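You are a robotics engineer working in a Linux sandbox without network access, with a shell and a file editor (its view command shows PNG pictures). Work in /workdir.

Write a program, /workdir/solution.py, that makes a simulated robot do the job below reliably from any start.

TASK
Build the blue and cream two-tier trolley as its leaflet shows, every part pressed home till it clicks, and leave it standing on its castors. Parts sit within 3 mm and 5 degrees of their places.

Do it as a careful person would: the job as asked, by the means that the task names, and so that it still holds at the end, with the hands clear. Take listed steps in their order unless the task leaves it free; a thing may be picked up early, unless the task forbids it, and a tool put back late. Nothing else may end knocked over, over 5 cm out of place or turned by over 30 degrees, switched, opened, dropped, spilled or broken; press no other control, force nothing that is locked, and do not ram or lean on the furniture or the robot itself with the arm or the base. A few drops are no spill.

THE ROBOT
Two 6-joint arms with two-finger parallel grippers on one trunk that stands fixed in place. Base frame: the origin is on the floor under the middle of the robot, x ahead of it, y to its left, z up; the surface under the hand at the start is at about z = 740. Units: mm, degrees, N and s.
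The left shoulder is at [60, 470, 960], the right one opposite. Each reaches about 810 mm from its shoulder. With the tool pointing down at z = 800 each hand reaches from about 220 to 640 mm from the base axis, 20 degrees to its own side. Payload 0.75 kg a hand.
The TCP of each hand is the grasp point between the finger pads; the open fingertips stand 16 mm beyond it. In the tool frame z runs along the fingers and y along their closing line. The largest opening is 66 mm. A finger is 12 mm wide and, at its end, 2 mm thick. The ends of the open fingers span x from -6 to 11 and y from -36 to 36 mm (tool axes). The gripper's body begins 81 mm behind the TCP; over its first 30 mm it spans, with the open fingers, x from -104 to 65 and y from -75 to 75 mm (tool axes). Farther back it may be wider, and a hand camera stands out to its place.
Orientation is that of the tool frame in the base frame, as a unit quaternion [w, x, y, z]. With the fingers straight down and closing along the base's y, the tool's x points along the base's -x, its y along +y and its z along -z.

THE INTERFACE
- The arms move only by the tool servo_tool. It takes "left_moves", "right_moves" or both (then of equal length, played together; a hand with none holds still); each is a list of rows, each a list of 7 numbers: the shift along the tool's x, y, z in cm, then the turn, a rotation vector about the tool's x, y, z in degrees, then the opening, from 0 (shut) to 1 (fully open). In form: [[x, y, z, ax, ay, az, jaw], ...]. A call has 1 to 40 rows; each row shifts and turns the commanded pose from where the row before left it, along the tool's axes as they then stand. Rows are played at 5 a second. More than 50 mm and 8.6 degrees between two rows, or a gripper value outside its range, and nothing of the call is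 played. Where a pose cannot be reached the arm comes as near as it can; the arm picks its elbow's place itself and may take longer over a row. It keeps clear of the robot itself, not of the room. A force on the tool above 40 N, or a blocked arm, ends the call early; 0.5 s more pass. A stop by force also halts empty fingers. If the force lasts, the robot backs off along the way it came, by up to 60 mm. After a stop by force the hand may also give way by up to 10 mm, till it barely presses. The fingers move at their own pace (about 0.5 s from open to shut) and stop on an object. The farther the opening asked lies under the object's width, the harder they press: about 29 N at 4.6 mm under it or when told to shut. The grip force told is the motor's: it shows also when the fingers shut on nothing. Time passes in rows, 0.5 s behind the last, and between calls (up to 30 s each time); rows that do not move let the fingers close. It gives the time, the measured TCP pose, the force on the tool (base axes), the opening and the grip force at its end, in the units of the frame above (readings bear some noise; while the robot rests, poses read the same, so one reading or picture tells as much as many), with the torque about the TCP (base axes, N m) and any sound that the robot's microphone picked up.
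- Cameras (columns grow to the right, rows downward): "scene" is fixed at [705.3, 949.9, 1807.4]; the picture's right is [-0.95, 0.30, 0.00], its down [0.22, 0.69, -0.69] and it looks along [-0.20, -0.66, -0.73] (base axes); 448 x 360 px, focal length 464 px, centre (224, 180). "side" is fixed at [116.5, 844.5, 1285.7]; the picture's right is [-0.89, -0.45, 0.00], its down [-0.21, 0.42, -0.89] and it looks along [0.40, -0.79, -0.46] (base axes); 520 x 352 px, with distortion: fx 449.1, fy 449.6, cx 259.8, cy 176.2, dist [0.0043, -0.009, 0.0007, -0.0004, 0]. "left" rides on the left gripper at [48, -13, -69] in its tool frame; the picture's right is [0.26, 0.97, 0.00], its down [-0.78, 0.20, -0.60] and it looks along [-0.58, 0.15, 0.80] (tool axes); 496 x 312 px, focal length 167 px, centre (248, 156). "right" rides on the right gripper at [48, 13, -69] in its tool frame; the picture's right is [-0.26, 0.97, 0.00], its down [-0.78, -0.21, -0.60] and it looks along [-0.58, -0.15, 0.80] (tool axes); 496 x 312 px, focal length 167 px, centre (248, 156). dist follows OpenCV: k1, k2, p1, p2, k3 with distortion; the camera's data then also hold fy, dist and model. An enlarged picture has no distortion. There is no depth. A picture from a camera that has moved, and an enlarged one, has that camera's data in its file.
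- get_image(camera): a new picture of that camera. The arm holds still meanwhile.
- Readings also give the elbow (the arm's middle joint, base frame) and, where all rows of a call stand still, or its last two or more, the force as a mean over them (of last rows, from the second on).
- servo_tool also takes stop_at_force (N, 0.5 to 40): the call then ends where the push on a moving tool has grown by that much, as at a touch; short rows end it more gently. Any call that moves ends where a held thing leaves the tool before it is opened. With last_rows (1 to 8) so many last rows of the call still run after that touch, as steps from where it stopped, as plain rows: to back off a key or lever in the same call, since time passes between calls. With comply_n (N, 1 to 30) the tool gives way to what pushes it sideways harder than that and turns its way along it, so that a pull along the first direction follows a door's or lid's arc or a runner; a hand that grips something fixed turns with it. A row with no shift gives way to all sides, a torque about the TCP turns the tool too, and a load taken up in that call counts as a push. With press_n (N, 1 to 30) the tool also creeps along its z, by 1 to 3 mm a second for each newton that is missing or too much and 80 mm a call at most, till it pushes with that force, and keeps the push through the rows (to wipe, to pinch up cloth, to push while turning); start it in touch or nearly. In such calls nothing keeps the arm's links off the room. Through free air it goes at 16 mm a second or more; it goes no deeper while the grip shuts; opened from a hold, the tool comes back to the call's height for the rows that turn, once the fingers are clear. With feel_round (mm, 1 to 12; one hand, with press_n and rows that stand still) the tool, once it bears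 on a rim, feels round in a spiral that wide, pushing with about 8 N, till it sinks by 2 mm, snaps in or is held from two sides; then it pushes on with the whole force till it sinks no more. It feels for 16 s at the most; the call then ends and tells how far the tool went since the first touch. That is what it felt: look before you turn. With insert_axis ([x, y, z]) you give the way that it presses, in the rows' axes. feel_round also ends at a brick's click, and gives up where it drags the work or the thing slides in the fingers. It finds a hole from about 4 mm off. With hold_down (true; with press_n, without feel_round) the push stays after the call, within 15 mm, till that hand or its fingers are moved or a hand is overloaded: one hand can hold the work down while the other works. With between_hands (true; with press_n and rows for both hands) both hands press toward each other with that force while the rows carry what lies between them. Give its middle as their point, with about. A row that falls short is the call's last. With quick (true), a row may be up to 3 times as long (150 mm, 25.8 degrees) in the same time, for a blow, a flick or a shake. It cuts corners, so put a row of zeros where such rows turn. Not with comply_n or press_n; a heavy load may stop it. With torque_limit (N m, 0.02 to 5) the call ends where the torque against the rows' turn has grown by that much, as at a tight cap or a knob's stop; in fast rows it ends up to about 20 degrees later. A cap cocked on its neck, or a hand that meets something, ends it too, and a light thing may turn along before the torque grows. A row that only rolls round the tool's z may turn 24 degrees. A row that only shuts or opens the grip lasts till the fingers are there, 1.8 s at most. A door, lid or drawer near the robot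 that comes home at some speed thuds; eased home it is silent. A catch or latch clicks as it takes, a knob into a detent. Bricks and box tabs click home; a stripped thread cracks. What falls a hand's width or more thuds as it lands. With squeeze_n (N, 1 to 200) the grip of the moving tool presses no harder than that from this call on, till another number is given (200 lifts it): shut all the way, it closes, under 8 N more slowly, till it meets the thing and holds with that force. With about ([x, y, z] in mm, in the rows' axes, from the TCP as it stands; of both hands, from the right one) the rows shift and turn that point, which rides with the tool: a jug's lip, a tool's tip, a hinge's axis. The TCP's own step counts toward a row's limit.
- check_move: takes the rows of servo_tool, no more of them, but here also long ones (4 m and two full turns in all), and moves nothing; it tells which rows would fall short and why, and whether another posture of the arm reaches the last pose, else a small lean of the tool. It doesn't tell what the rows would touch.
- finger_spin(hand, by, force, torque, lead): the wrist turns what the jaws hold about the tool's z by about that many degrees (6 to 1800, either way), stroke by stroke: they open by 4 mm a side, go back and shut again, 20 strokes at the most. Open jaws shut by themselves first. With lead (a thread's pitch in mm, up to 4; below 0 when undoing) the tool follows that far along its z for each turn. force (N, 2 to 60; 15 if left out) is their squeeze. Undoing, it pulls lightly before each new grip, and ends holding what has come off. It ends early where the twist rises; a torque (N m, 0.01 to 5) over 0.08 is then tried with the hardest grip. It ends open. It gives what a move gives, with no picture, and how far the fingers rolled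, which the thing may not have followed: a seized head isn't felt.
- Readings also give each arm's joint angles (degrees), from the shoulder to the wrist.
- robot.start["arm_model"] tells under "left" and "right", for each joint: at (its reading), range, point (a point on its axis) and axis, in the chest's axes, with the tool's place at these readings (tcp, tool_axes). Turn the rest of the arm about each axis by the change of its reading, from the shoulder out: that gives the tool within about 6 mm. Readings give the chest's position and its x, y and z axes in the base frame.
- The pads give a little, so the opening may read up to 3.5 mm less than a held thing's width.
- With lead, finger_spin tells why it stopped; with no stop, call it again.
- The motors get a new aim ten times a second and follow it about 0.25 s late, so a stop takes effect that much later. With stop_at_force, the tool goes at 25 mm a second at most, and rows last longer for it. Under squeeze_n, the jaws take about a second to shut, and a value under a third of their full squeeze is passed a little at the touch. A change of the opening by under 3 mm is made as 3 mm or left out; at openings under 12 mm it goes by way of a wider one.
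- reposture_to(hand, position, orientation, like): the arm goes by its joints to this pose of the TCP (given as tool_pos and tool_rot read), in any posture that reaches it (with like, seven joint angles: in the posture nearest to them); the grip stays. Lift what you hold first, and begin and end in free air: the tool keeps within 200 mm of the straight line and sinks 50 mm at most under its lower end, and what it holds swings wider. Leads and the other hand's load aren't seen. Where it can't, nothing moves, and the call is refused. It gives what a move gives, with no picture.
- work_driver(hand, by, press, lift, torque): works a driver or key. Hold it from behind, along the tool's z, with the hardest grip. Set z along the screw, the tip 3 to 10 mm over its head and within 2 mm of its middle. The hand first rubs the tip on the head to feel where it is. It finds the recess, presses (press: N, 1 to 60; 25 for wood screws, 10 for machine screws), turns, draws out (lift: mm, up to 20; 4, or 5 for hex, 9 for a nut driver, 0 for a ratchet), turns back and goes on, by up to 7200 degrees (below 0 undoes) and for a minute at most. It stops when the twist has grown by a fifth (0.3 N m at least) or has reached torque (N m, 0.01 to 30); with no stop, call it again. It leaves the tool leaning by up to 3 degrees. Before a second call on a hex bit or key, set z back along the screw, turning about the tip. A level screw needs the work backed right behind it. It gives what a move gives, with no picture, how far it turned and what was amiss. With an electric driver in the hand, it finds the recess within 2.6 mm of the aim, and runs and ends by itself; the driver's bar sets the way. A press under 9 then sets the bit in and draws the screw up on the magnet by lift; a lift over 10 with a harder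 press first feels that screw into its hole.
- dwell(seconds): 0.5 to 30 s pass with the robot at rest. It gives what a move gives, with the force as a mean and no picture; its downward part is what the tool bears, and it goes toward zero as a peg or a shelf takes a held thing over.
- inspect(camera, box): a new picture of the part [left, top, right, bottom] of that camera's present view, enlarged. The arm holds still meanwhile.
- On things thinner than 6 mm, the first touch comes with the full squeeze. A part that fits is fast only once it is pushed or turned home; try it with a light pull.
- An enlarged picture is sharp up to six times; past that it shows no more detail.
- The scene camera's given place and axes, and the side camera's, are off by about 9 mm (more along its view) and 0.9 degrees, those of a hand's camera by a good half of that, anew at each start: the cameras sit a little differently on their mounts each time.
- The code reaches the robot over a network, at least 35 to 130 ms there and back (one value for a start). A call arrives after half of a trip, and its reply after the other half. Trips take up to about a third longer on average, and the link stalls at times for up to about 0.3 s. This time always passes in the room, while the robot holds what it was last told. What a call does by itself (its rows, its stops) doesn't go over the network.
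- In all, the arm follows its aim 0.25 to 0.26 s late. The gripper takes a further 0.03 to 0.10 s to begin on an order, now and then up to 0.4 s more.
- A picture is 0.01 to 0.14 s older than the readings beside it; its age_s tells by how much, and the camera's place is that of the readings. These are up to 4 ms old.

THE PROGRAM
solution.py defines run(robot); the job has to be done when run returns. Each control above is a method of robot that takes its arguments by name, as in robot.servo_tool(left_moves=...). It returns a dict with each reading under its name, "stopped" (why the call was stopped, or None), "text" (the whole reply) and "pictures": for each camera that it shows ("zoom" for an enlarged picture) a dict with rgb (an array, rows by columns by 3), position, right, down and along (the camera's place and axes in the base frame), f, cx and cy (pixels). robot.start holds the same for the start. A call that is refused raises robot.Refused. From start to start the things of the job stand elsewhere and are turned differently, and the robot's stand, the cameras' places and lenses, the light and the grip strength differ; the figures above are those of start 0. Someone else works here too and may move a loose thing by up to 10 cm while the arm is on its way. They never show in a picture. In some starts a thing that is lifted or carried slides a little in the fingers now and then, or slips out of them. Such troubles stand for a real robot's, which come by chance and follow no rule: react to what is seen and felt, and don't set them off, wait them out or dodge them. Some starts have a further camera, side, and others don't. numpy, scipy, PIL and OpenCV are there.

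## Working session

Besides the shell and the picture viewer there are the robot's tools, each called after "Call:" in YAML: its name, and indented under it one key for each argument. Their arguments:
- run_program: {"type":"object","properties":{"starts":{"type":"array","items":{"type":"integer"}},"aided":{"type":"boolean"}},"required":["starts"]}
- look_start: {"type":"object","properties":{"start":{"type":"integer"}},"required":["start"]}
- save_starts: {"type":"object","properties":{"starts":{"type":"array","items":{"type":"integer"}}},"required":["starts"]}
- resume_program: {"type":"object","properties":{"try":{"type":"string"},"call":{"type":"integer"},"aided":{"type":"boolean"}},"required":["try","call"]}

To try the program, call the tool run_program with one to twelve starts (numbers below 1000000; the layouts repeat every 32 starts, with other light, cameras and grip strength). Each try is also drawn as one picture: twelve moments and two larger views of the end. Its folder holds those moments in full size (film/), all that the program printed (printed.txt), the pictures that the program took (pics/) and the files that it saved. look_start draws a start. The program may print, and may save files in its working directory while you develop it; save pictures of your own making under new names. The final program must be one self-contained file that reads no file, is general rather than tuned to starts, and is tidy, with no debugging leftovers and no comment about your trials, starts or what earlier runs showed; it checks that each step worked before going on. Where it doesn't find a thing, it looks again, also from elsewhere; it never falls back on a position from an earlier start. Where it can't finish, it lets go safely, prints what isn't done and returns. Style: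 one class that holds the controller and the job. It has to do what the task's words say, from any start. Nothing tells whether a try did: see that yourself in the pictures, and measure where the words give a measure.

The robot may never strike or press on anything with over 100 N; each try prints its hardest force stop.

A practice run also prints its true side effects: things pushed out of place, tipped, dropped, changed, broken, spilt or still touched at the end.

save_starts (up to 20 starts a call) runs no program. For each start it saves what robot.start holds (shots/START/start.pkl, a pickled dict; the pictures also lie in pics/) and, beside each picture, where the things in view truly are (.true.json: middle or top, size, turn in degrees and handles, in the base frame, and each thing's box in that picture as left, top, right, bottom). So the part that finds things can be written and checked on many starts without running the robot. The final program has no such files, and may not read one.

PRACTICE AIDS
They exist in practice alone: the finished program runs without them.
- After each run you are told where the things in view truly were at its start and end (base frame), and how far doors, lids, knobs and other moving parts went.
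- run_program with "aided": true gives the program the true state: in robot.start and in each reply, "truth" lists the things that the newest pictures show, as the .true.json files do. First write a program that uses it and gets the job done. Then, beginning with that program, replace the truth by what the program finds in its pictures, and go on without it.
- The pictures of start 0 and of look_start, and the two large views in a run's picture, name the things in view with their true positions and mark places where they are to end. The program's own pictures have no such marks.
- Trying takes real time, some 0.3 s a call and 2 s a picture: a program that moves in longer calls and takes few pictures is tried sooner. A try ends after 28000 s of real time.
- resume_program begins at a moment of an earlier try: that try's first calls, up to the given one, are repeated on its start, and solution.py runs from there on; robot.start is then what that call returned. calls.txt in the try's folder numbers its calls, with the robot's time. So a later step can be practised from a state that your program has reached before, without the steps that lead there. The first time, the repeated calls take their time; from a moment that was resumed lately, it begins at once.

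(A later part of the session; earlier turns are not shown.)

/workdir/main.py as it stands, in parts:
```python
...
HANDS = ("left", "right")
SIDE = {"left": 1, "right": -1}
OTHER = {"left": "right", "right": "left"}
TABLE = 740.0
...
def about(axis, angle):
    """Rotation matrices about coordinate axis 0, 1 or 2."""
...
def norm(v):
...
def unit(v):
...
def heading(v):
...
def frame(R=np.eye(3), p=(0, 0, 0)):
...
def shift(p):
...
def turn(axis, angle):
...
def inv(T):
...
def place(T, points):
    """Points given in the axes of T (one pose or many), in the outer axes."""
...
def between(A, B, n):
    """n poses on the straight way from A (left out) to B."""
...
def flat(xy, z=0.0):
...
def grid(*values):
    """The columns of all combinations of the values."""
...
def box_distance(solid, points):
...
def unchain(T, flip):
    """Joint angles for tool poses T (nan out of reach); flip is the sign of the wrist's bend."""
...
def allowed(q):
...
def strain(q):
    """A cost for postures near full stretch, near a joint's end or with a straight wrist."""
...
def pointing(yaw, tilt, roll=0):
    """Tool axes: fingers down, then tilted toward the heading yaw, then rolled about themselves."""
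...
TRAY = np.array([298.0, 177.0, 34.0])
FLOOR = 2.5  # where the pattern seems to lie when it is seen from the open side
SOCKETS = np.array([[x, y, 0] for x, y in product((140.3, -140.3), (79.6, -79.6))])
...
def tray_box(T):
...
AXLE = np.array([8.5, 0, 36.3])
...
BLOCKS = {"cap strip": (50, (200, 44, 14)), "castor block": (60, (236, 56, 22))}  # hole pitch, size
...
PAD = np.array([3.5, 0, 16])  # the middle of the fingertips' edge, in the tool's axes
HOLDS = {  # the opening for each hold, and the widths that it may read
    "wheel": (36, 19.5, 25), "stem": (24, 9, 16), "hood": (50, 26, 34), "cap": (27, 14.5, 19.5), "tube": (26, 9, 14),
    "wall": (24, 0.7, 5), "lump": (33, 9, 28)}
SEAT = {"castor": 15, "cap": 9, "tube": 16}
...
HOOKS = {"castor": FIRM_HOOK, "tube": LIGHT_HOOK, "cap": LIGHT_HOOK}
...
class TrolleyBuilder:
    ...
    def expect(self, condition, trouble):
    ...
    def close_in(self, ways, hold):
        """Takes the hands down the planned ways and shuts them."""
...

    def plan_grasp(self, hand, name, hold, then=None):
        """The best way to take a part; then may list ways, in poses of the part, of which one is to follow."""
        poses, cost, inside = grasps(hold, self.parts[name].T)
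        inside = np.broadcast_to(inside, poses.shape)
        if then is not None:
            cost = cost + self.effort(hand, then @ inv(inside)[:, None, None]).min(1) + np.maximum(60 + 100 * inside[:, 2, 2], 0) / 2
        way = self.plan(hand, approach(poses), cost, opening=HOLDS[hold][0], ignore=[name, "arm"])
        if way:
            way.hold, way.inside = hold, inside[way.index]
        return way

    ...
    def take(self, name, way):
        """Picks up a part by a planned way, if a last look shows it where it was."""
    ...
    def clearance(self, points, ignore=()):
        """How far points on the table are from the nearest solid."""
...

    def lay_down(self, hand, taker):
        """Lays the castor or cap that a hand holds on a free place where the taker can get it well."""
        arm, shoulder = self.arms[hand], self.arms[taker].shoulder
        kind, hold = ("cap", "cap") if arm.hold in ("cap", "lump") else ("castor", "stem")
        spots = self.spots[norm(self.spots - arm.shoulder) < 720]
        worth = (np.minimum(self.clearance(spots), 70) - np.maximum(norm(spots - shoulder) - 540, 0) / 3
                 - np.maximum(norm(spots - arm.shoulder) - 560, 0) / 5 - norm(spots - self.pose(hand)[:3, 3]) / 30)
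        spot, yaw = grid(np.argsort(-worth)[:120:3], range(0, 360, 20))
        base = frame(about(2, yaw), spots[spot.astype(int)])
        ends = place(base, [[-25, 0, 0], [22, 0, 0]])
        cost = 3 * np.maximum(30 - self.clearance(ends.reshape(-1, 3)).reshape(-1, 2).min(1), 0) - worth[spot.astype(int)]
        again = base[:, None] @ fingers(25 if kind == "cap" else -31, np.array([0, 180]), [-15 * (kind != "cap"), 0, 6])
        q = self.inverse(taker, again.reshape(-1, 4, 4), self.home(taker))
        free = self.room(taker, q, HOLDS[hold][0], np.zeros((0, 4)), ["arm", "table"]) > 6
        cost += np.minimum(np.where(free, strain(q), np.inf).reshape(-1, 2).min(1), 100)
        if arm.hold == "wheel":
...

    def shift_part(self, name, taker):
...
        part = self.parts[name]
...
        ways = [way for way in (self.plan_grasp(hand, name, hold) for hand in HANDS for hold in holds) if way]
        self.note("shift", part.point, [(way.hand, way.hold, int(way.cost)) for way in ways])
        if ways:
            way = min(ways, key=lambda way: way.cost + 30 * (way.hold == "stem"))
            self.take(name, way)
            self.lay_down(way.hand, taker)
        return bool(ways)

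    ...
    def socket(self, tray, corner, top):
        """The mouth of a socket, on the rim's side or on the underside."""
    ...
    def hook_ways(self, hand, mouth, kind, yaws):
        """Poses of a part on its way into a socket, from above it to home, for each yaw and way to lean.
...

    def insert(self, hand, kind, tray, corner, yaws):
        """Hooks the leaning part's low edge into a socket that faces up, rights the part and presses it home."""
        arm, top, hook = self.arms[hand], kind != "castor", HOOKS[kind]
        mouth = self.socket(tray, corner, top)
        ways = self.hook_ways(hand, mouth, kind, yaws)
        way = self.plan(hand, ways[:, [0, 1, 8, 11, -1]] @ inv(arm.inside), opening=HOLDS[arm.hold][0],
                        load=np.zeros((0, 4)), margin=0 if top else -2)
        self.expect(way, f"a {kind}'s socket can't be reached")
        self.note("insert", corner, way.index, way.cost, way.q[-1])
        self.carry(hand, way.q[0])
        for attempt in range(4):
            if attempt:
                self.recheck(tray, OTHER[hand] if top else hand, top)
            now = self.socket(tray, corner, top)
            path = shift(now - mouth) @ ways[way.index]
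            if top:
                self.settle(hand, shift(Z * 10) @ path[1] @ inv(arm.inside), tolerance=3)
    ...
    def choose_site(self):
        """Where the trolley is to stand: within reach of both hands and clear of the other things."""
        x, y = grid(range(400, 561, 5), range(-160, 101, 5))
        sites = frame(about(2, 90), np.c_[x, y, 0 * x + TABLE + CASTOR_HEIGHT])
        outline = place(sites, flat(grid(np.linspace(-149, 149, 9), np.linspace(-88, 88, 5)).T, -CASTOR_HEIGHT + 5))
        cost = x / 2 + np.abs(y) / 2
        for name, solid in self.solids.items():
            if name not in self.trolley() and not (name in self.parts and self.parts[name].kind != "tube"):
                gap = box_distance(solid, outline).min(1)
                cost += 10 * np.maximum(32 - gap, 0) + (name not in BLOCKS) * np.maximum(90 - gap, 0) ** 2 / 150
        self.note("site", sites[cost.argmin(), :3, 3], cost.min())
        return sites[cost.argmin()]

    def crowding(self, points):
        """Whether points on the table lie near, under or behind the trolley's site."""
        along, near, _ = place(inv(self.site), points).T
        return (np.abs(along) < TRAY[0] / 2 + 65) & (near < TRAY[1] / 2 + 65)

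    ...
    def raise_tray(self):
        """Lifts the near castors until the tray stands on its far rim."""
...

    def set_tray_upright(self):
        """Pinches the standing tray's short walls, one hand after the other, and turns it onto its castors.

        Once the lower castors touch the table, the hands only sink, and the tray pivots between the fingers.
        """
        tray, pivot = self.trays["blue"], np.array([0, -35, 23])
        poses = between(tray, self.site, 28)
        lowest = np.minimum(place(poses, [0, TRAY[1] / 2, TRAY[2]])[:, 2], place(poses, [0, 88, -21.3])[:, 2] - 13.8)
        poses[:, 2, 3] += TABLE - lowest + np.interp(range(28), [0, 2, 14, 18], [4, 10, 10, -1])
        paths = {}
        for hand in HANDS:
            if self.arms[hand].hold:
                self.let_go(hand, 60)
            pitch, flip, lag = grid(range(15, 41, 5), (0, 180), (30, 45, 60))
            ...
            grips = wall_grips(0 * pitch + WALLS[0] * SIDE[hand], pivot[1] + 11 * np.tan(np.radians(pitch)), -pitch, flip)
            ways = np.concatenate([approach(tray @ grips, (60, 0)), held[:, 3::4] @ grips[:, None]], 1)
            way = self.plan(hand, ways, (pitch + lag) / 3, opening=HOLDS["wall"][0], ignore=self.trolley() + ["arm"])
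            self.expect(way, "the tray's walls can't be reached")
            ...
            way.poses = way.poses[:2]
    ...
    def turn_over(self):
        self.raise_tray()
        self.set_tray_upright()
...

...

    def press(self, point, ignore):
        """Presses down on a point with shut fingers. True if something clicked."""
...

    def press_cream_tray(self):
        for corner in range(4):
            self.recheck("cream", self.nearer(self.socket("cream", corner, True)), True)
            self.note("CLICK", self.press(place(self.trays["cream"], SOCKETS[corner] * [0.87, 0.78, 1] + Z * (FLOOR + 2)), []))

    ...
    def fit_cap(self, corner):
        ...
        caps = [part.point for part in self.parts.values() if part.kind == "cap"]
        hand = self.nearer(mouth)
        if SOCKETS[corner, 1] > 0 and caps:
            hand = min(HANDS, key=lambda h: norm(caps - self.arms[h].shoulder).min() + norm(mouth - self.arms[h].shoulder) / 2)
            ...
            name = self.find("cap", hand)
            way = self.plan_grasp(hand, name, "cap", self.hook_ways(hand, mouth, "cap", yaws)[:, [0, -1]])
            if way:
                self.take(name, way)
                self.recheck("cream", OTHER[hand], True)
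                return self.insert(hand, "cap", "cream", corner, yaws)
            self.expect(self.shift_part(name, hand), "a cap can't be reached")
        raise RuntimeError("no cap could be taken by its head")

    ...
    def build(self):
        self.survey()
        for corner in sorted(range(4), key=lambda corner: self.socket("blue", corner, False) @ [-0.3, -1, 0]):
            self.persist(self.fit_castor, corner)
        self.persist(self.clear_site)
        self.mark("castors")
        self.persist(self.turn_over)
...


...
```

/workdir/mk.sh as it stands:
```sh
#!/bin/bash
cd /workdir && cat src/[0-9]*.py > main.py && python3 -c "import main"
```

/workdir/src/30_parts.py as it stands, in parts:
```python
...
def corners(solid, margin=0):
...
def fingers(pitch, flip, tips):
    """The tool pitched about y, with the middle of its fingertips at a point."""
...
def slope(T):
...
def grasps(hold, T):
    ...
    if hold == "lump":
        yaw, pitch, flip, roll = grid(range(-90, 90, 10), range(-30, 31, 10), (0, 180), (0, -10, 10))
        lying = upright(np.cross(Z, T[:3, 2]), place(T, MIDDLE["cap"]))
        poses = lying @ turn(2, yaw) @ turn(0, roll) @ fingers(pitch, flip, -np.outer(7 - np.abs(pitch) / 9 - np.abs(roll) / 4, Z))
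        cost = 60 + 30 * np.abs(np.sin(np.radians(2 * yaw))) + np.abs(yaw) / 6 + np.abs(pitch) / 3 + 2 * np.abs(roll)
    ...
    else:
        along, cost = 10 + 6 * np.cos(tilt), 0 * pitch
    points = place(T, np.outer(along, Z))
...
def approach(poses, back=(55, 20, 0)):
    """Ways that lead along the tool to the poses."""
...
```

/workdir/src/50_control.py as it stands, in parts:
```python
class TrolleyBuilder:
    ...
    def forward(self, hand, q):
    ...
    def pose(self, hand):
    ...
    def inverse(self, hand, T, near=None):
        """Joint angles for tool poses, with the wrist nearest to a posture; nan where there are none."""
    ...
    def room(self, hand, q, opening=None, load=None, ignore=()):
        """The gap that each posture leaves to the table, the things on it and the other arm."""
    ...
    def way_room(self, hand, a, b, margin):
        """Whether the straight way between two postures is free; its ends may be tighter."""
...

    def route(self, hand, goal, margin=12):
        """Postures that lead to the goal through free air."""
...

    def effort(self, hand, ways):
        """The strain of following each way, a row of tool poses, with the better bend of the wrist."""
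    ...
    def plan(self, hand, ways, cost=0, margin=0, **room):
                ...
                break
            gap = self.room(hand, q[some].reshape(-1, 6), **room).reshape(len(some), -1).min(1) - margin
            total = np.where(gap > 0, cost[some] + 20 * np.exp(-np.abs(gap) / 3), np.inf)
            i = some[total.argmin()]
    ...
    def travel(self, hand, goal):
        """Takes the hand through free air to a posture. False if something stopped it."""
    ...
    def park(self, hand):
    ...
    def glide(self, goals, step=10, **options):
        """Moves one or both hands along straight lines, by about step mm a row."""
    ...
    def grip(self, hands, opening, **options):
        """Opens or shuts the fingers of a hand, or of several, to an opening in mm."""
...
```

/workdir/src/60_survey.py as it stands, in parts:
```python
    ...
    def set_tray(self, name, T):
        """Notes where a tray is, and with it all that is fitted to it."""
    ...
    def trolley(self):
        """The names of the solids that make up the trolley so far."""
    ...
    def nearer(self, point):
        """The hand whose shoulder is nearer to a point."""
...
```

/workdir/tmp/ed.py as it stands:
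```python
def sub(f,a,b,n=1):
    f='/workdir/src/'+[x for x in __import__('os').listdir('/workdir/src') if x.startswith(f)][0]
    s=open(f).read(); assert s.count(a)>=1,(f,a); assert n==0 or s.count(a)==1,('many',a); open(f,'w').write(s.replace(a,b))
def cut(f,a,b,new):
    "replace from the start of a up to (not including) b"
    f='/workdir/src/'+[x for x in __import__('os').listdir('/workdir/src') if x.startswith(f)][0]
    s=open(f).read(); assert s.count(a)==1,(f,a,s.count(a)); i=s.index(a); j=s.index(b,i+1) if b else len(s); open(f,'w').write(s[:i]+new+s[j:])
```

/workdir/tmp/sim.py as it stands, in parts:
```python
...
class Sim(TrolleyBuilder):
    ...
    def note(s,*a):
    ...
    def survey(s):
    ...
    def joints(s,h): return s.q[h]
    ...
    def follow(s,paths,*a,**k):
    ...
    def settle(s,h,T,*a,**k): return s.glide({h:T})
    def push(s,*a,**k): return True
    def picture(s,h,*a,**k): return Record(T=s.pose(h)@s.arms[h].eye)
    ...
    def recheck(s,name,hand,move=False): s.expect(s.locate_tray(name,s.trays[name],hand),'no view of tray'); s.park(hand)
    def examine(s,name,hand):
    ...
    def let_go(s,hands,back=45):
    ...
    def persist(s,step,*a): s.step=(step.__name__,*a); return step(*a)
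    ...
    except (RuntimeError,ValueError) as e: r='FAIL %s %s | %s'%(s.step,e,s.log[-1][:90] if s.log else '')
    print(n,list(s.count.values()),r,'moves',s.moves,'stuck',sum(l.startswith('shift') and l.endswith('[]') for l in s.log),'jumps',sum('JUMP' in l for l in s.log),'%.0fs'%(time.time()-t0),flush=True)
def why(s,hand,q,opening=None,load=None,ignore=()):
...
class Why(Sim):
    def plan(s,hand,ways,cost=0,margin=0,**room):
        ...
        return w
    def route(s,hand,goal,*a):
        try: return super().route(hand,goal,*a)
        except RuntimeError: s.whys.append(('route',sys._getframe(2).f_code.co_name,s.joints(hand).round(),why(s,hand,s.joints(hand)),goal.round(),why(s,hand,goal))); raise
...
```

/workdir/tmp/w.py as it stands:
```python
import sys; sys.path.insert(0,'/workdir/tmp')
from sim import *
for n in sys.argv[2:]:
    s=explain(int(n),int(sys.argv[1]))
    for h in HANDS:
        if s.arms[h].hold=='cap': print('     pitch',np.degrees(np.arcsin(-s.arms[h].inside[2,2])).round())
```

```bash
cd /workdir && PYTHONPATH=tmp python3 - <<'E'
from ed import *
cut('50','    def route(self','    def effort(self','''    def detours(self, hand, q, margin):
        """Postures in free air that the arm can go to straight from q."""
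        T = self.forward(hand, q)
        homeward = unit((self.arms[hand].shoulder - T[:3, 3]) * [1, 1, 0])
        up, home, back = grid((0, 50, 140), (0, 90), (0, 60, 140))[:, 1:]
        moves = shift(np.outer(up, Z) + np.outer(home, homeward)) @ T @ shift(-np.outer(back, Z))
        options = np.r_[self.inverse(hand, moves, q), [self.home(hand)],
                        q + self.random.normal(size=(20, 6)) * [15, 15, 15, 20, 25, 20] - [0, 20, 0, 0, 0, 0]]
        options = options[allowed(options) & (np.abs(options[:, 4]) > 10) & (self.room(hand, options) > margin / 2)]
        return [via for via in options if self.way_room(hand, q, via, margin)]

    def route(self, hand, goal, margin=12):
        """Postures that lead to the goal through free air; it grows ways from both ends until two of them meet."""
        outward, inward, tried = [[self.joints(hand)]], [[goal]], set()
        for _ in range(12):
            lengths = [np.array([norm(np.diff(way, axis=0)).sum() for way in ways]) for ways in (outward, inward)]
            gaps = norm(np.array([way[-1] for way in outward])[:, None] - [way[-1] for way in inward])
            order = zip(*np.unravel_index(np.argsort(np.add.outer(*lengths) + 1.2 * gaps, axis=None), gaps.shape))
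            for a, b in [pair for pair in order if pair not in tried][:80]:
                tried.add((a, b))
                if self.way_room(hand, outward[a][-1], inward[b][-1], margin):
                    return outward[a][1:] + inward[b][::-1]
            for ways in (outward, inward):
                way = ways[self.random.integers(len(ways))]
                ways += [way + [via] for via in self.detours(hand, way[-1], margin)]
        raise RuntimeError(f"no free way for the {hand} arm")

''')
sub('30','along, cost = 10 + 6 * np.cos(tilt), 0 * pitch','along, cost = 10.7 + 6 * np.cos(tilt), 0 * pitch')
sub('30','range(-90, 90, 10), range(-30, 31, 10), (0, 180), (0, -10, 10))','range(-90, 90, 10), range(-50, 51, 10), (0, 180), (0, -10, 10))')
sub('30','7 - np.abs(pitch) / 9 - np.abs(roll) / 4','7 - np.abs(pitch) / 12 - np.abs(roll) / 4')
sub('70','margin=0 if top else -2)','margin=0 if kind == "tube" else -2)')
sub('70','''    def plan_grasp(self, hand, name, hold, then=None):''','''    def plan_grasp(self, hand, name, hold, then=None, margin=0):''')
sub('70','way = self.plan(hand, approach(poses), cost,','way = self.plan(hand, approach(poses), cost, margin,')
cut('70','    def shift_part(','    def push(','''    def shift_part(self, name, taker, away=False):
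        """Moves a part, with whichever hand can, to where the taker can get it well. False if neither can."""
        part = self.parts[name]
        holds = ["cap", "lump"] if part.kind == "cap" else ["wheel"] * int(abs(part.T[2, 1]) < 0.6) + ["stem"] * int(slope(part.T) < 40)
        for margin in (0, -3):
            ways = [way for hand in HANDS for hold in holds if (way := self.plan_grasp(hand, name, hold, margin=margin))]
            self.note("shift", part.point, [(way.hand, way.hold, int(way.cost)) for way in ways])
            if ways:
                way = min(ways, key=lambda way: way.cost + 30 * (way.hold == "stem"))
                self.take(name, way)
                self.lay_down(way.hand, taker, away)
                return True
        return False

''')
sub('70','''    def lay_down(self, hand, taker):
        """Lays the castor or cap that a hand holds on a free place where the taker can get it well."""''','''    def lay_down(self, hand, taker, away=False):
        """Lays a held castor or cap on a free place where the taker can get it well; if asked, away from the site."""''')
sub('70','''        spots = self.spots[norm(self.spots - arm.shoulder) < 720]
''','''        spots = self.spots[norm(self.spots - arm.shoulder) < 720]
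        if away:
            spots = spots[~self.crowding(spots, 75)]
''')
cut('70','    def crowding(','    def set_tray_upright','''    def crowding(self, points, margin=65):
        """Whether points on the table lie near, under or behind the blue tray or its site."""
        return np.any([(np.abs(points[..., 1] - y) < TRAY[0] / 2 + margin) & (points[..., 0] > x - TRAY[1] / 2 - margin)
                       for x, y in (self.site[:2, 3], self.trays["blue"][:2, 3])], 0)

    def clear_site(self):
        """Moves small parts out of the trolley's way, and a cap within easy reach of each hand.

        Returns the places of those that could not be reached.
        """
        stuck = []
        for _ in range(12):
            caps = sorted((name for name in self.parts if self.parts[name].kind == "cap"), key=lambda name: self.parts[name].point[1])
            takers = dict(zip(caps[:1] + caps[-1:], ("right", "left")))
            for name, part in self.parts.items():
                hand = self.nearer(part.point)
                taker = takers.get(name, hand)
                wrong = self.crowding(part.point) or taker != hand and norm(part.point - self.arms[taker].shoulder) > 680
                if wrong and part.kind != "tube" and all(norm(part.point - point) > 10 for point in stuck):
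                    self.park(OTHER[hand])
                    name = self.examine(name, hand)
                    if name and not self.shift_part(name, taker, True):
                        stuck.append(self.parts[name].point)
                    break
            else:
                break
        return stuck

    def make_room(self):
        """Clears the site; if a part or a far socket is out of reach, it also draws the tray nearer."""
        self.site = self.choose_site()
        stuck, tray = self.clear_site(), self.trays["blue"]
        mouths = place(tray, SOCKETS)
        if not stuck and max(norm(mouth - self.arms[self.nearer(mouth)].shoulder) for mouth in mouths) < 700:
            return
        x, y = grid(range(-100, 1, 5), range(-150, 151, 5))
        goals = frame(about(2, 90) @ about(0, 180), tray[:3, 3] + np.c_[x, y, 0 * x])
        outline = flat(grid(np.linspace(-149, 149, 31), (-88, 0, 88)).T, 26)
        gaps = [self.clearance(place(goals, outline) - np.c_[x, y, 0 * x][:, None] * back, self.trolley()) for back in (0, 0.4)]
        cost = x + np.abs(goals[:, 1, 3]) / 2 + 20 * np.maximum(10 - np.min(gaps, (0, 2)), 0)
        for point in stuck:
            cost -= np.minimum([box_distance(tray_box(goal), point) for goal in goals], 90)
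        self.note("slide", goals[cost.argmin(), :3, 3], cost.min())
        self.move_by_wheels(lambda tray: np.r_[[tray], between(tray, goals[cost.argmin()], 15)])
        self.let_go(HANDS)
        self.park("right")
        self.recheck("blue", "left", True)
        self.site = self.choose_site()
        self.clear_site()

    def move_tray(self, paths):
        self.expect(self.follow(paths) and all(map(self.holds, paths)), "the tray slipped or met something")

    def move_by_wheels(self, course):
        """Takes the upturned tray by its near castors through the poses that course lists for it."""
        for hand in HANDS:
            self.park(hand)
        self.recheck("blue", self.nearer(self.trays["blue"][:3, 3]), True)
        poses, ways, paths = course(self.trays["blue"]), [], {}
        for hand in HANDS:
            axles = place(poses, [SOCKETS[0, 0] * SIDE[hand], -SOCKETS[0, 1] - AXLE[0], SEAT["castor"] - AXLE[2]])
            axles[16:, 2] -= 1.5
            pitch, flip = grid(range(-55, 1, 5), (0, 180))
            path = (frame(about(2, heading(poses[:, :3, 0]) - 90), axles) @ turn(1, pitch)[:, None]
                    @ fingers(0, flip, -10 * Z)[:, None])
            way = self.plan(hand, np.concatenate([approach(path[:, 0], (60, 25)), path[:, [8, 15, -1, 0]]], 1),
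                            pitch ** 2 / 150, opening=HOLDS["wheel"][0], ignore=self.trolley() + ["arm"])
            self.expect(way, "the tray's castors can't be reached")
            self.note("raise", pitch[way.index], way.cost, way.q[-2])
            self.grip(hand, HOLDS["wheel"][0])
            self.expect(self.travel(hand, way.q[0]), "the arm met something")
            ways.append(way)
            paths[hand] = path[way.index, 1:]
        self.close_in(ways, "wheel")
        self.move_tray(paths)
        self.set_tray("blue", poses[-1])

    def raising(self, tray):
        """The tray's poses while its near side rises, until it stands on its far rim."""
        hinge = shift([0, TRAY[1] / 2, TRAY[2]])
        edge = place(tray, hinge[:3, 3])
        drawn = frame(about(2, 90) @ about(0, 180), [min(520, edge[0] - 35), edge[1], TABLE])
        bases = np.r_[[tray @ hinge], between(tray @ hinge, drawn, 15), [drawn] * 8]
        return bases @ turn(0, 3.0 * np.arange(len(bases))) @ inv(hinge)

''')
sub('70','self.raise_tray()','self.move_by_wheels(self.raising)')
sub('70','held[:, 3::4] @ grips','held[:, 1::2] @ grips')
cut('70','    def press(self','    def press_cream_tray','''    def press(self, point):
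        """Presses down on a point with shut fingers. True if something clicked."""
        hand = self.nearer(point)
        self.park(OTHER[hand])
        yaw, tilt, roll = grid(range(0, 360, 20), range(0, 61, 10), (0, 90, 180, 270))
        poses = frame(pointing(yaw, tilt, roll), point) @ shift(-PAD)
        way = self.plan(hand, shift(np.outer([60, 10], Z)) @ poses[:, None], tilt / 3 + 10 * (roll % 180 == 0), 3, opening=0)
        self.expect(way, "a place to press can't be reached")
        self.note("press", tilt[way.index], roll[way.index], way.cost, way.q[-1])
        self.grip(hand, 0)
        self.expect(self.travel(hand, way.q[0]) and self.settle(hand, way.poses[1], PAD, 1), "the fingers met something")
        self.glide({hand: poses[way.index]}, 3)
        clicked = self.push(hand, shift(-2 * Z) @ poses[way.index], PAD)
        self.glide({hand: shift(Z * 50) @ self.pose(hand)})
        return clicked

''')
sub('70','self.press(place(self.trays["cream"], SOCKETS[corner] * [0.87, 0.78, 1] + Z * (FLOOR + 2)), [])','self.press(self.socket("cream", corner, True) + 2 * Z)')
sub('70','''        for corner in sorted(range(4), key=lambda corner: self.socket("blue", corner, False) @ [-0.3, -1, 0]):
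            self.persist(self.fit_castor, corner)
        self.persist(self.clear_site)
''','''        for corner in (1, 3):
            self.persist(self.fit_castor, corner)
        self.persist(self.make_room)
        for corner in (0, 2):
            self.persist(self.fit_castor, corner)
        self.persist(self.make_room)
''')
E
./mk.sh; cat > sims.sh <<'E'
export OMP_NUM_THREADS=1; cd /workdir; (python3 tmp/sim.py 0 1 2 3 4 5 6 7 8 9 > tmp/s1.txt 2>&1 &  python3 tmp/sim.py 10 11 12 13 14 15 16 17 18 19 > tmp/s2.txt 2>&1; wait); cat tmp/s1.txt tmp/s2.txt | cut -c1-200
E
sed -i 's/print(n,list(s.count.values()),r,/print(n,r,/' tmp/sim.py; bash sims.sh
```

```text
0 FAIL ('fit_cap', 0) a cap's socket can't be reached | took cap [np.float64(17.0)] moves 5 stuck 0 jumps 0 5s
1 ok moves 7 stuck 0 jumps 0 6s
2 ok moves 7 stuck 0 jumps 0 7s
3 ok moves 4 stuck 0 jumps 0 6s
4 ok moves 9 stuck 2 jumps 0 7s
5 FAIL ('fit_cap', 0) no free way for the left arm | hooked [ 1  1 -8] 17.0 moves 5 stuck 0 jumps 0 7s
6 ok moves 6 stuck 0 jumps 0 5s
7 FAIL ('fit_cap', 0) a cap's socket can't be reached | took cap [np.float64(17.0)] moves 4 stuck 1 jumps 0 5s
8 ok moves 7 stuck 0 jumps 0 7s
9 FAIL ('turn_over',) out of reach in set_tray_upright | took wall [np.float64(2.85)] moves 7 stuck 0 jumps 0 2s
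10 ok moves 4 stuck 0 jumps 0 5s
11 ok moves 5 stuck 0 jumps 0 6s
12 ok moves 6 stuck 1 jumps 0 6s
13 ok moves 7 stuck 1 jumps 0 7s
14 FAIL ('fit_cap', 0) a cap's socket can't be reached | took cap [np.float64(17.0)] moves 4 stuck 0 jumps 0 5s
15 ok moves 5 stuck 0 jumps 0 6s
16 ok moves 5 stuck 0 jumps 0 6s
17 ok moves 8 stuck 0 jumps 0 8s
18 FAIL ('fit_cap', 2) no free way for the left arm | hooked [ 1 -1 -8] 17.0 moves 6 stuck 0 jumps 0 9s
19 FAIL ('turn_over',) the tray's walls can't be reached | took wheel [np.float64(22.25), np.float64(22.25)] moves 17 stuck 6 jumps 0 6s
```

```bash
cd /workdir && OMP_NUM_THREADS=1 python3 tmp/w.py 1 0 5 7 18 19 | cut -c1-250; python3 tmp/sim.py -v 9 | tail -8 | cut -c1-200;  python3 tmp/sim.py -v 19 | grep -E "site|slide|shift|lay|pinch" | cut -c1-130 | head -30
```

```text
0 ('fit_cap', 0) a cap's socket can't be reached site [465.   0.]
     insert right n 96 reach 28 strain 21 17 [(-5.3, 'cream', 18, 2), (18.7, 'blue tube 0', 21, 4)]
     pitch 0.0
5 ('fit_cap', 0) no free way for the left arm site [465. -35.]
     route take [ -67.   34.   86.   17.   63. -136.] [(34.2, 'cream', 54, 0), (34.4, 'platform', 44, 0)] [-57.  38.  81.  -4.  64. -50.] [(1.4, 'cream', 67, 0), (8.0, 'blue tube 0', 58, 0)]
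7 ('fit_cap', 0) a cap's socket can't be reached site [465.   0.]
     insert right n 96 reach 26 strain 19 15 [(-4.4, 'cream', 18, 2), (20.2, 'blue tube 0', 21, 4)]
     pitch 5.0
18 ('fit_cap', 2) no free way for the left arm site [465.  40.]
     route take [ -64.   20.  110.   18.   54. -111.] [(28.6, 'platform', 44, 0), (29.6, 'cream', 67, 0)] [-52.  25. 106.  -3.  54. -30.] [(1.3, 'cream', 67, 0), (5.9, 'blue tube 0', 66, 0)]
19 ('turn_over',) the tray's walls can't be reached site [ 515. -130.]
     set_tray_upright left n 72 reach 14 strain 8 8 [(-38.9, 'platform', 70, 0), (-1.4, 'table', 67, 0)]
    meet [430   0 910] [ 0 -1  1] 14.5 [ -47   34   72  -18   49 -143]
    insert 2 14 9.1 [25 53 56  0 71 85]
    site [ 465 -110  775] 294.5
    raise -30.0 15.0 [-51  42  57  26  64 121]
    raise 0.0 2.7 [28 34 65  0 81 28]
    pinch 30.0 0.0 60.0 70.4 [-61  50  88 106  64  41] [-52  52  62  31  50 111]
    pinch 30.0 0.0 30.0 40.0 [  46   35  125 -130   68  -15] [  26   38   84    0   58 -154]
9 FAIL ('turn_over',) out of reach in set_tray_upright | took wall [np.float64(2.85)] moves 7 stuck 0 jumps 0 3s
    site [ 515 -130  775] 323.2
    shift [413 -48 754] [('left', 'wheel', 31), ('left', 'stem', 16), ('right', 'wheel', 15), ('right', 'stem', 13)]
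    lay [ 505 -370  740] 120.0 -49.9 [14 37 94  0 48 74]
    shift [535  52 754] [('left', 'wheel', 36), ('left', 'stem', 13)]
    lay [335 -10 740] 260.0 -24.9 [-58  50  70 -13  49  50]
    shift [ 424 -211  749] [('right', 'cap', 16), ('right', 'lump', 87)]
    lay [ 435 -400  740] 40.0 -53.3 [ 11  28 113   0  38 151]
    shift [ 434 -121  749] [('left', 'lump', 142), ('right', 'cap', 33), ('right', 'lump', 103)]
    lay [ 335 -400  740] 280.0 -37.3 [ 24  20 134 -27  34 128]
    shift [ 380 -341  749] [('right', 'cap', 5), ('right', 'lump', 67)]
    lay [ 335 -330  740] 60.0 -40.7 [ 28  21 129   0  30 -32]
    shift [664 -95 749] []
    shift [664 -95 749] []
    slide [ 490 -109  774] -85.3
    site [ 515 -130  775] 323.2
    shift [664 -95 749] []
    shift [664 -95 749] []
    site [ 515 -130  775] 323.2
    shift [664 -95 749] []
    shift [664 -95 749] []
    slide [ 395 -103  774] 5.9
    site [ 515 -130  775] 323.2
    shift [664 -95 749] [('right', 'lump', 146)]
    lay [ 395 -360  740] 260.0 203.2 [13 49 83  8 87 10]
    shift [ 335 -330  750] [('right', 'cap', 6), ('right', 'lump', 70)]
    lay [ 335 -330  740] 60.0 164.5 [ 29  23 125  -4  36 -27]
    shift [ 335 -330  750] [('right', 'cap', 6), ('right', 'lump', 70)]
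    lay [ 335 -330  740] 60.0 164.5 [ 29  23 125  -4  36 -27]
    shift [ 335 -330  750] [('right', 'cap', 6), ('right', 'lump', 70)]
    lay [ 335 -330  740] 60.0 164.5 [ 29  23 125  -4  36 -27]
```

```bash
cd /workdir && cat >> tmp/sim.py <<'E'
def plan_view(s,k=.5):
    im=np.full((int(620*k),int(1300*k),3),255,np.uint8); uv=lambda p:np.c_[(620-p[:,1])*k,(800-p[:,0])*k].astype(np.int32)
    for n,b in s.solids.items():
        if n in HANDS or n=='platform': continue
        c=corners(b); 
        if n=='leaflet': c=place(b.T,[[-100,y*b.half[1],z] for y in(1,-1) for z in(-150,-140)])
        col=(200,0,0) if n.startswith('blue') else (0,0,255) if n in s.parts and s.parts[n].kind=='cap' else (0,140,0) if n in s.parts and s.parts[n].kind=='castor' else (90,90,90)
        cv2.polylines(im,[cv2.convexHull(uv(c))],True,col,1)
    if s.site is not None: cv2.polylines(im,[cv2.convexHull(uv(corners(tray_box(s.site))))],True,(255,0,255),1)
    for h in HANDS: cv2.circle(im,tuple(uv(s.arms[h].shoulder[None])[0].tolist()),int(650*k),(200,200,200),1)
    cv2.putText(im,str(getattr(s,'n','')),(5,20),0,.6,(0,0,0)); return im
E
cat > tmp/pv.py <<'E'
import sys; sys.path.insert(0,'/workdir/tmp')
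from sim import *
ims=[]
for n in sys.argv[1:]:
    s=Sim(int(n)); s.survey(); s.site=s.choose_site(); ims.append(plan_view(s))
cv2.imwrite('/workdir/tmp/a.png',np.vstack([np.hstack(ims[i:i+2]) for i in range(0,len(ims),2)]))
E
python3 tmp/pv.py 19 9 6 17
```

```text
(no output)
```

View /workdir/tmp/a.png

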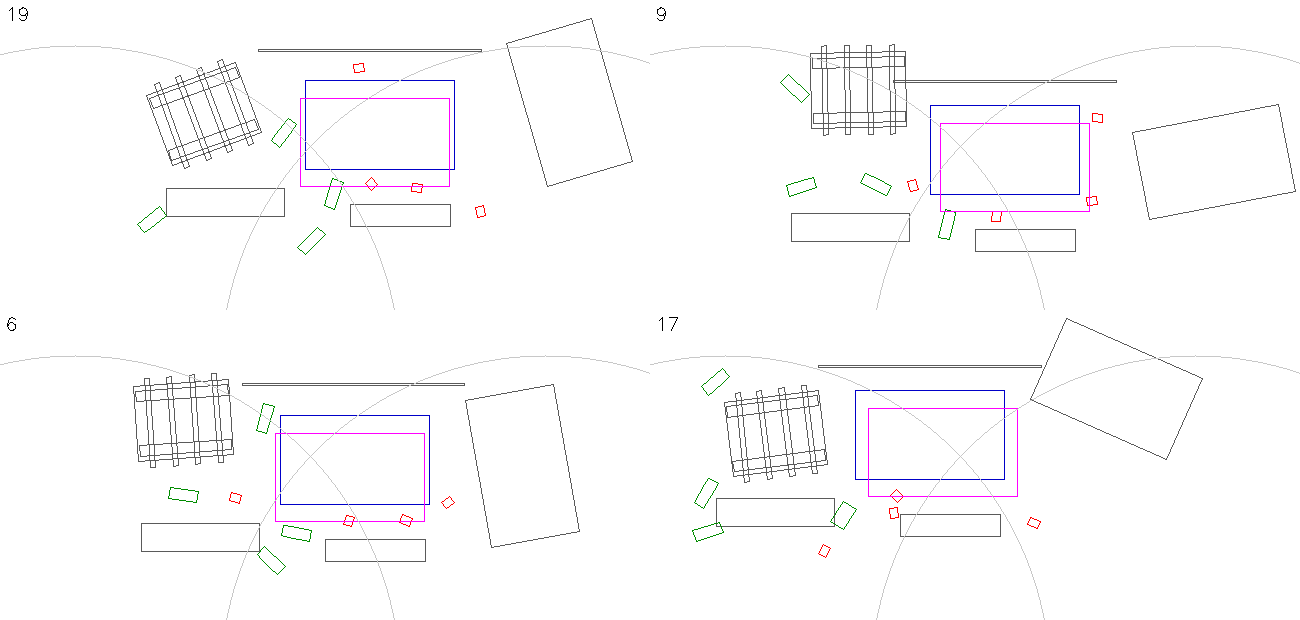

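```bash
cd /workdir && PYTHONPATH=tmp python3 - <<'E'
from ed import *
cut('70','        cost = x / 2 + np.abs(y) / 2','        self.note("site"','''        gaps = {name: box_distance(solid, outline).min(1) for name, solid in self.solids.items()
                if name not in self.trolley() and not (name in self.parts and self.parts[name].kind != "tube")}
        elbow_room = np.min([gap for name, gap in gaps.items() if name not in BLOCKS], 0)
        reach = np.max([norm(place(sites, SOCKETS[corner]) - self.arms[hand].shoulder) for hand, corner in zip(HANDS, (1, 3))], 0)
        cost = (x / 4 + np.maximum(reach - 600, 0) ** 2 / 100 + 10 * np.maximum(32 - np.min(list(gaps.values()), 0), 0)
                + np.maximum(80 - elbow_room, 0) ** 2 / 60)
''')
sub('70','grid(np.linspace(-149, 149, 9), np.linspace(-88, 88, 5)).T, -CASTOR','grid(np.linspace(-149, 149, 21), np.linspace(-88, 88, 11)).T, -CASTOR')
sub('70','x, y = grid(range(-100, 1, 5), range(-150, 151, 5))','x, y = grid(np.arange(0, min(self.site[0, 3] - 30 - tray[0, 3], -1), -5), range(-100, 101, 5))')
sub('70','for margin in (0, -3):','for margin in (0, -3, -7):')
sub('30','range(-90, 90, 10), range(-50, 51, 10)','range(-90, 90, 10), range(-50, 51, 5)')
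sub('70','held[:, 1::2] @ grips','held @ grips')
sub('70','''[min(520, edge[0] - 35), edge[1], TABLE])''','''[min(520, edge[0] - 35), (edge[1] + self.site[1, 3]) / 2, TABLE])''')
sub('50','''        homeward = unit((self.arms[hand].shoulder - T[:3, 3]) * [1, 1, 0])
        up, home, back = grid((0, 50, 140), (0, 90), (0, 60, 140))[:, 1:]
        moves = shift(np.outer(up, Z) + np.outer(home, homeward)) @ T @ shift(-np.outer(back, Z))
''','''        x, y, z, back = grid((0, -50), (0, 70 * SIDE[hand]), (0, 50, 140), (0, 90))[:, 1:]
        moves = frame(p=np.c_[x, y, z]) @ T @ shift(-np.outer(back, Z))
''')
sub('50','''    def route(self, hand, goal, margin=12):''','''    def route(self, hand, goal):''')
sub('50','''        for _ in range(12):
            lengths''','''        for margin in np.repeat([12, 6, 2], 4):
            lengths''')
sub('50','''if pair not in tried][:80]:
                tried.add((a, b))''','''if (*pair, margin) not in tried][:80]:
                tried.add((a, b, margin))''')
sub('50','''reshape(len(some), -1).min(1) - margin
            total = np.where(gap > 0, cost[some] + 20 * np.exp(-np.abs(gap) / 3), np.inf)''','''reshape(len(some), -1) - margin
            tight = 20 * np.exp(-np.abs(gap.min(1)) / 3) + 20 * np.exp(-np.abs(gap[:, 0]) / 5)
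            total = np.where(gap.min(1) > 0, cost[some] + tight, np.inf)''')
cut('70','    def insert(self','        self.note("insert"','''    def plan_insertion(self, hand, kind, ways, inside):
        return self.plan(hand, ways[:, [0, 1, 8, 11, -1]] @ inv(inside), margin=0 if kind == "tube" else -2,
                         opening=HOLDS["hood" if kind == "castor" else kind][0], load=np.zeros((0, 4)))

    def insert(self, hand, kind, tray, corner, yaws):
        """Hooks the leaning part's low edge into a socket that faces up, rights the part and presses it home."""
        arm, top, hook = self.arms[hand], kind != "castor", HOOKS[kind]
        mouth = self.socket(tray, corner, top)
        ways = self.hook_ways(hand, mouth, kind, yaws)
        way = self.plan_insertion(hand, kind, ways, arm.inside)
        self.expect(way, f"a {kind}'s socket can't be reached")
''')
sub('70','''            way = self.plan_grasp(hand, name, "cap", self.hook_ways(hand, mouth, "cap", yaws)[:, [0, -1]])
            if way:
''','''            ways = self.hook_ways(hand, mouth, "cap", yaws)
            way = self.plan_grasp(hand, name, "cap", ways[:, [0, -1]])
            if way and self.plan_insertion(hand, "cap", ways, way.inside):
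''')
sub('70','''self.expect(self.shift_part(name, hand), "a cap can't be reached")''','''hand = self.nearer(mouth)
            self.expect(self.shift_part(name, hand), "a cap can't be reached")''')
E
./mk.sh; sed -i 's/def route(s,hand,goal,\*a):/def route(s,hand,goal):/; s/super().route(hand,goal,\*a)/super().route(hand,goal)/' tmp/sim.py; bash sims.sh
```

```text
0 ok moves 6 stuck 0 jumps 0 7s
1 ok moves 7 stuck 0 jumps 0 6s
2 ok moves 7 stuck 0 jumps 0 7s
3 ok moves 4 stuck 0 jumps 0 7s
4 ok moves 9 stuck 3 jumps 0 7s
5 ok moves 5 stuck 0 jumps 0 6s
6 ok moves 6 stuck 0 jumps 0 7s
7 FAIL ('fit_cap', 0) no cap could be taken by its head | lay [ 285 -210  740] 180.0 104.9 [ 49  24 122   0  34  49] moves 8 stuck 1 jumps 0 8s
8 ok moves 7 stuck 0 jumps 0 8s
9 ok moves 7 stuck 0 jumps 0 7s
10 ok moves 4 stuck 0 jumps 0 6s
11 ok moves 6 stuck 0 jumps 0 7s
12 ok moves 5 stuck 1 jumps 0 6s
13 ok moves 7 stuck 1 jumps 0 8s
14 ok moves 5 stuck 0 jumps 0 7s
15 ok moves 5 stuck 0 jumps 0 6s
16 ok moves 5 stuck 0 jumps 0 7s
17 ok moves 9 stuck 0 jumps 0 9s
18 ok moves 6 stuck 0 jumps 0 11s
19 FAIL ('turn_over',) the tray's walls can't be reached | took wheel [np.float64(22.25), np.float64(22.25)] moves 29 stuck 4 jumps 0 7s
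```

```bash
cd /workdir && export OMP_NUM_THREADS=1; python3 tmp/sim.py -v 7 | grep -E "site|slide|shift|lay|insert" | cut -c1-130 | tail -16;  python3 tmp/sim.py -v 19 | grep -E "site|slide|shift|lay|pinch" | cut -c1-130 | head -22; python3 tmp/w.py 1 19 | cut -c1-200
```

```text
    insert 3 33 11.9 [  21   40   89   85   45 -117]
    insert 2 8 8.9 [ 38  20 131 -35 -34  19]
    insert 1 31 11.3 [-17  43  94 -99  54 -46]
    insert 0 3 8.3 [-21  49  80 -60  94 -46]
    insert 3 6 15.6 [ 22  36  58  44  73 -77]
    insert 1 17 27.7 [-12  49  59 -84  91 -71]
    insert 2 2 30.3 [  59   10  137 -146   61  -18]
    shift [ 307 -179  749] [('left', 'lump', 166), ('right', 'cap', 7), ('right', 'lump', 69)]
    lay [ 295 -210  740] 260.0 105.9 [ 48  25 120   0  35 -32]
    shift [ 295 -210  750] [('right', 'cap', 5), ('right', 'lump', 67)]
    lay [ 285 -210  740] 180.0 106.6 [ 49  24 122   0  34  49]
    shift [ 285 -210  750] [('right', 'cap', 8), ('right', 'lump', 69)]
    lay [ 285 -210  740] 180.0 104.9 [ 49  24 122   0  34  49]
    shift [ 285 -210  750] [('right', 'cap', 8), ('right', 'lump', 69)]
    lay [ 285 -210  740] 180.0 104.9 [ 49  24 122   0  34  49]
7 FAIL ('fit_cap', 0) no cap could be taken by its head | lay [ 285 -210  740] 180.0 104.9 [ 49  24 122   0  34  49] moves 8 stuck
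    site [ 515 -130  775] 295.3
    shift [413 -48 754] [('left', 'wheel', 31), ('left', 'stem', 16), ('right', 'wheel', 15), ('right', 'stem', 14)]
    lay [ 505 -370  740] 120.0 -49.9 [14 37 94  0 48 74]
    shift [535  52 754] [('left', 'wheel', 36), ('left', 'stem', 13)]
    lay [335 -10 740] 260.0 -24.8 [-58  50  70 -13  49  50]
    shift [ 424 -211  749] [('right', 'cap', 16), ('right', 'lump', 85)]
    lay [ 435 -400  740] 40.0 -53.3 [ 11  28 113   0  38 151]
    shift [ 434 -121  749] [('left', 'lump', 141), ('right', 'cap', 33), ('right', 'lump', 99)]
    lay [ 335 -400  740] 280.0 -37.2 [ 24  20 134 -27  34 128]
    shift [ 380 -341  749] [('right', 'cap', 6), ('right', 'lump', 67)]
    lay [ 335 -330  740] 60.0 -40.6 [ 28  21 129   0  30 -32]
    shift [664 -95 749] []
    shift [664 -95 749] []
    shift [664 -95 749] []
    slide [ 490 -109  774] -85.3
    site [ 515 -130  775] 295.3
    shift [664 -95 749] []
    shift [664 -95 749] [('right', 'lump', 188)]
    lay [ 395 -360  740] 260.0 200.7 [17 47 85  2 84 19]
    shift [ 335 -330  750] [('right', 'cap', 7), ('right', 'lump', 70)]
    lay [ 345 -340  740] 40.0 176.0 [ 26  24 124  -2  38 -13]
    shift [ 345 -340  750] [('right', 'cap', 7), ('right', 'lump', 69)]
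19 ('turn_over',) the tray's walls can't be reached site [ 515. -130.]
     set_tray_upright left n 72 reach 4 strain 0 0 0
```

```bash
cd /workdir && cat > tmp/flipmap.py <<'E'
import sys; sys.path.insert(0,'/workdir/tmp')
from sim import *
class F(Sim):
    def plan(s,hand,ways,cost=0,margin=0,**room):
        w=super().plan(hand,ways,cost,margin,**room)
        if sys._getframe(1).f_code.co_name=='set_tray_upright':
            s.costs.append(int(w.cost) if w else -1)
            if not w and V:
                arm=s.arms[hand]; st=np.min([strain(unchain(inv(arm.base)@ways,f)) for f in(1,-1)],0); print(hand,np.isfinite(st).sum(0))
        return w
for x0,y0,x,y in [(490,-110,515,-130),(490,-110,535,-90),(490,-110,505,-110),(550,60,515,35),(550,60,515,80),(500,-90,465,-110),(500,-90,490,-70),(500,60,465,60),(450,10,415,0),(490,0,515,0)]:
    s=F(0); s.costs=[]; s.fitted['castor']={0,1,2,3}; s.set_tray('blue',frame(about(2,90)@about(0,180),[x0,y0,774])); s.site=frame(about(2,90),[x,y,775.1])
    s.log=[]; 
    try: s.turn_over(); r='ok'
    except RuntimeError as e: r=e
    print(x0,y0,x,y,r,s.costs,[l[:26] for l in s.log if l.startswith('pinch')])
E
python3 tmp/flipmap.py -v | grep -v "^   " | cut -c1-170
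```

```text
left [36 36 36 36 36 36 36 36 36 36 36 36 36 36 30 24 18 15  9  3  0  0  1  2  3  5  6  7  7  8]
490 -110 515 -130 the tray's walls can't be reached [-1] []
left [36 36 36 36 36 36 36 36 36 36 36 36 36 36 36 33 27 21 18 12  6  7  7  9  9  9 12 12 13 14]
490 -110 535 -90 the tray's walls can't be reached [-1] []
left [36 36 36 36 36 36 36 36 36 36 36 36 36 36 36 33 27 21 18 12  6  8  9  9 11 12 12 14 15 16]
490 -110 505 -110 the tray's walls can't be reached [-1] []
550 60 515 35 ok [38, 48] ['pinch 30.0 0.0 30.0 38.3 [', 'pinch 30.0 0.0 45.0 48.2 [']
right [36 36 36 36 36 36 36 36 36 36 36 36 36 36 36 36 36 30 24 21 15 17 17 18 19 19 21 21 21 22]
550 60 515 80 the tray's walls can't be reached [37, -1] ['pinch 35.0 0.0 30.0 38.0 [']
left [36 36 36 36 36 36 36 36 36 36 36 36 36 36 36 36 36 30 27 21 18 19 19 21 23 24 24 25 26 26]
500 -90 465 -110 the tray's walls can't be reached [-1] []
500 -90 490 -70 ok [62, 38] ['pinch 30.0 0.0 45.0 62.2 [', 'pinch 35.0 0.0 30.0 38.2 [']
500 60 465 60 ok [37, 41] ['pinch 35.0 0.0 30.0 37.8 [', 'pinch 30.0 0.0 45.0 41.9 [']
450 10 415 0 ok [36, 36] ['pinch 35.0 0.0 30.0 36.6 [', 'pinch 35.0 0.0 30.0 36.1 [']
490 0 515 0 ok [41, 41] ['pinch 35.0 0.0 45.0 41.4 [', 'pinch 35.0 0.0 45.0 41.4 [']
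```

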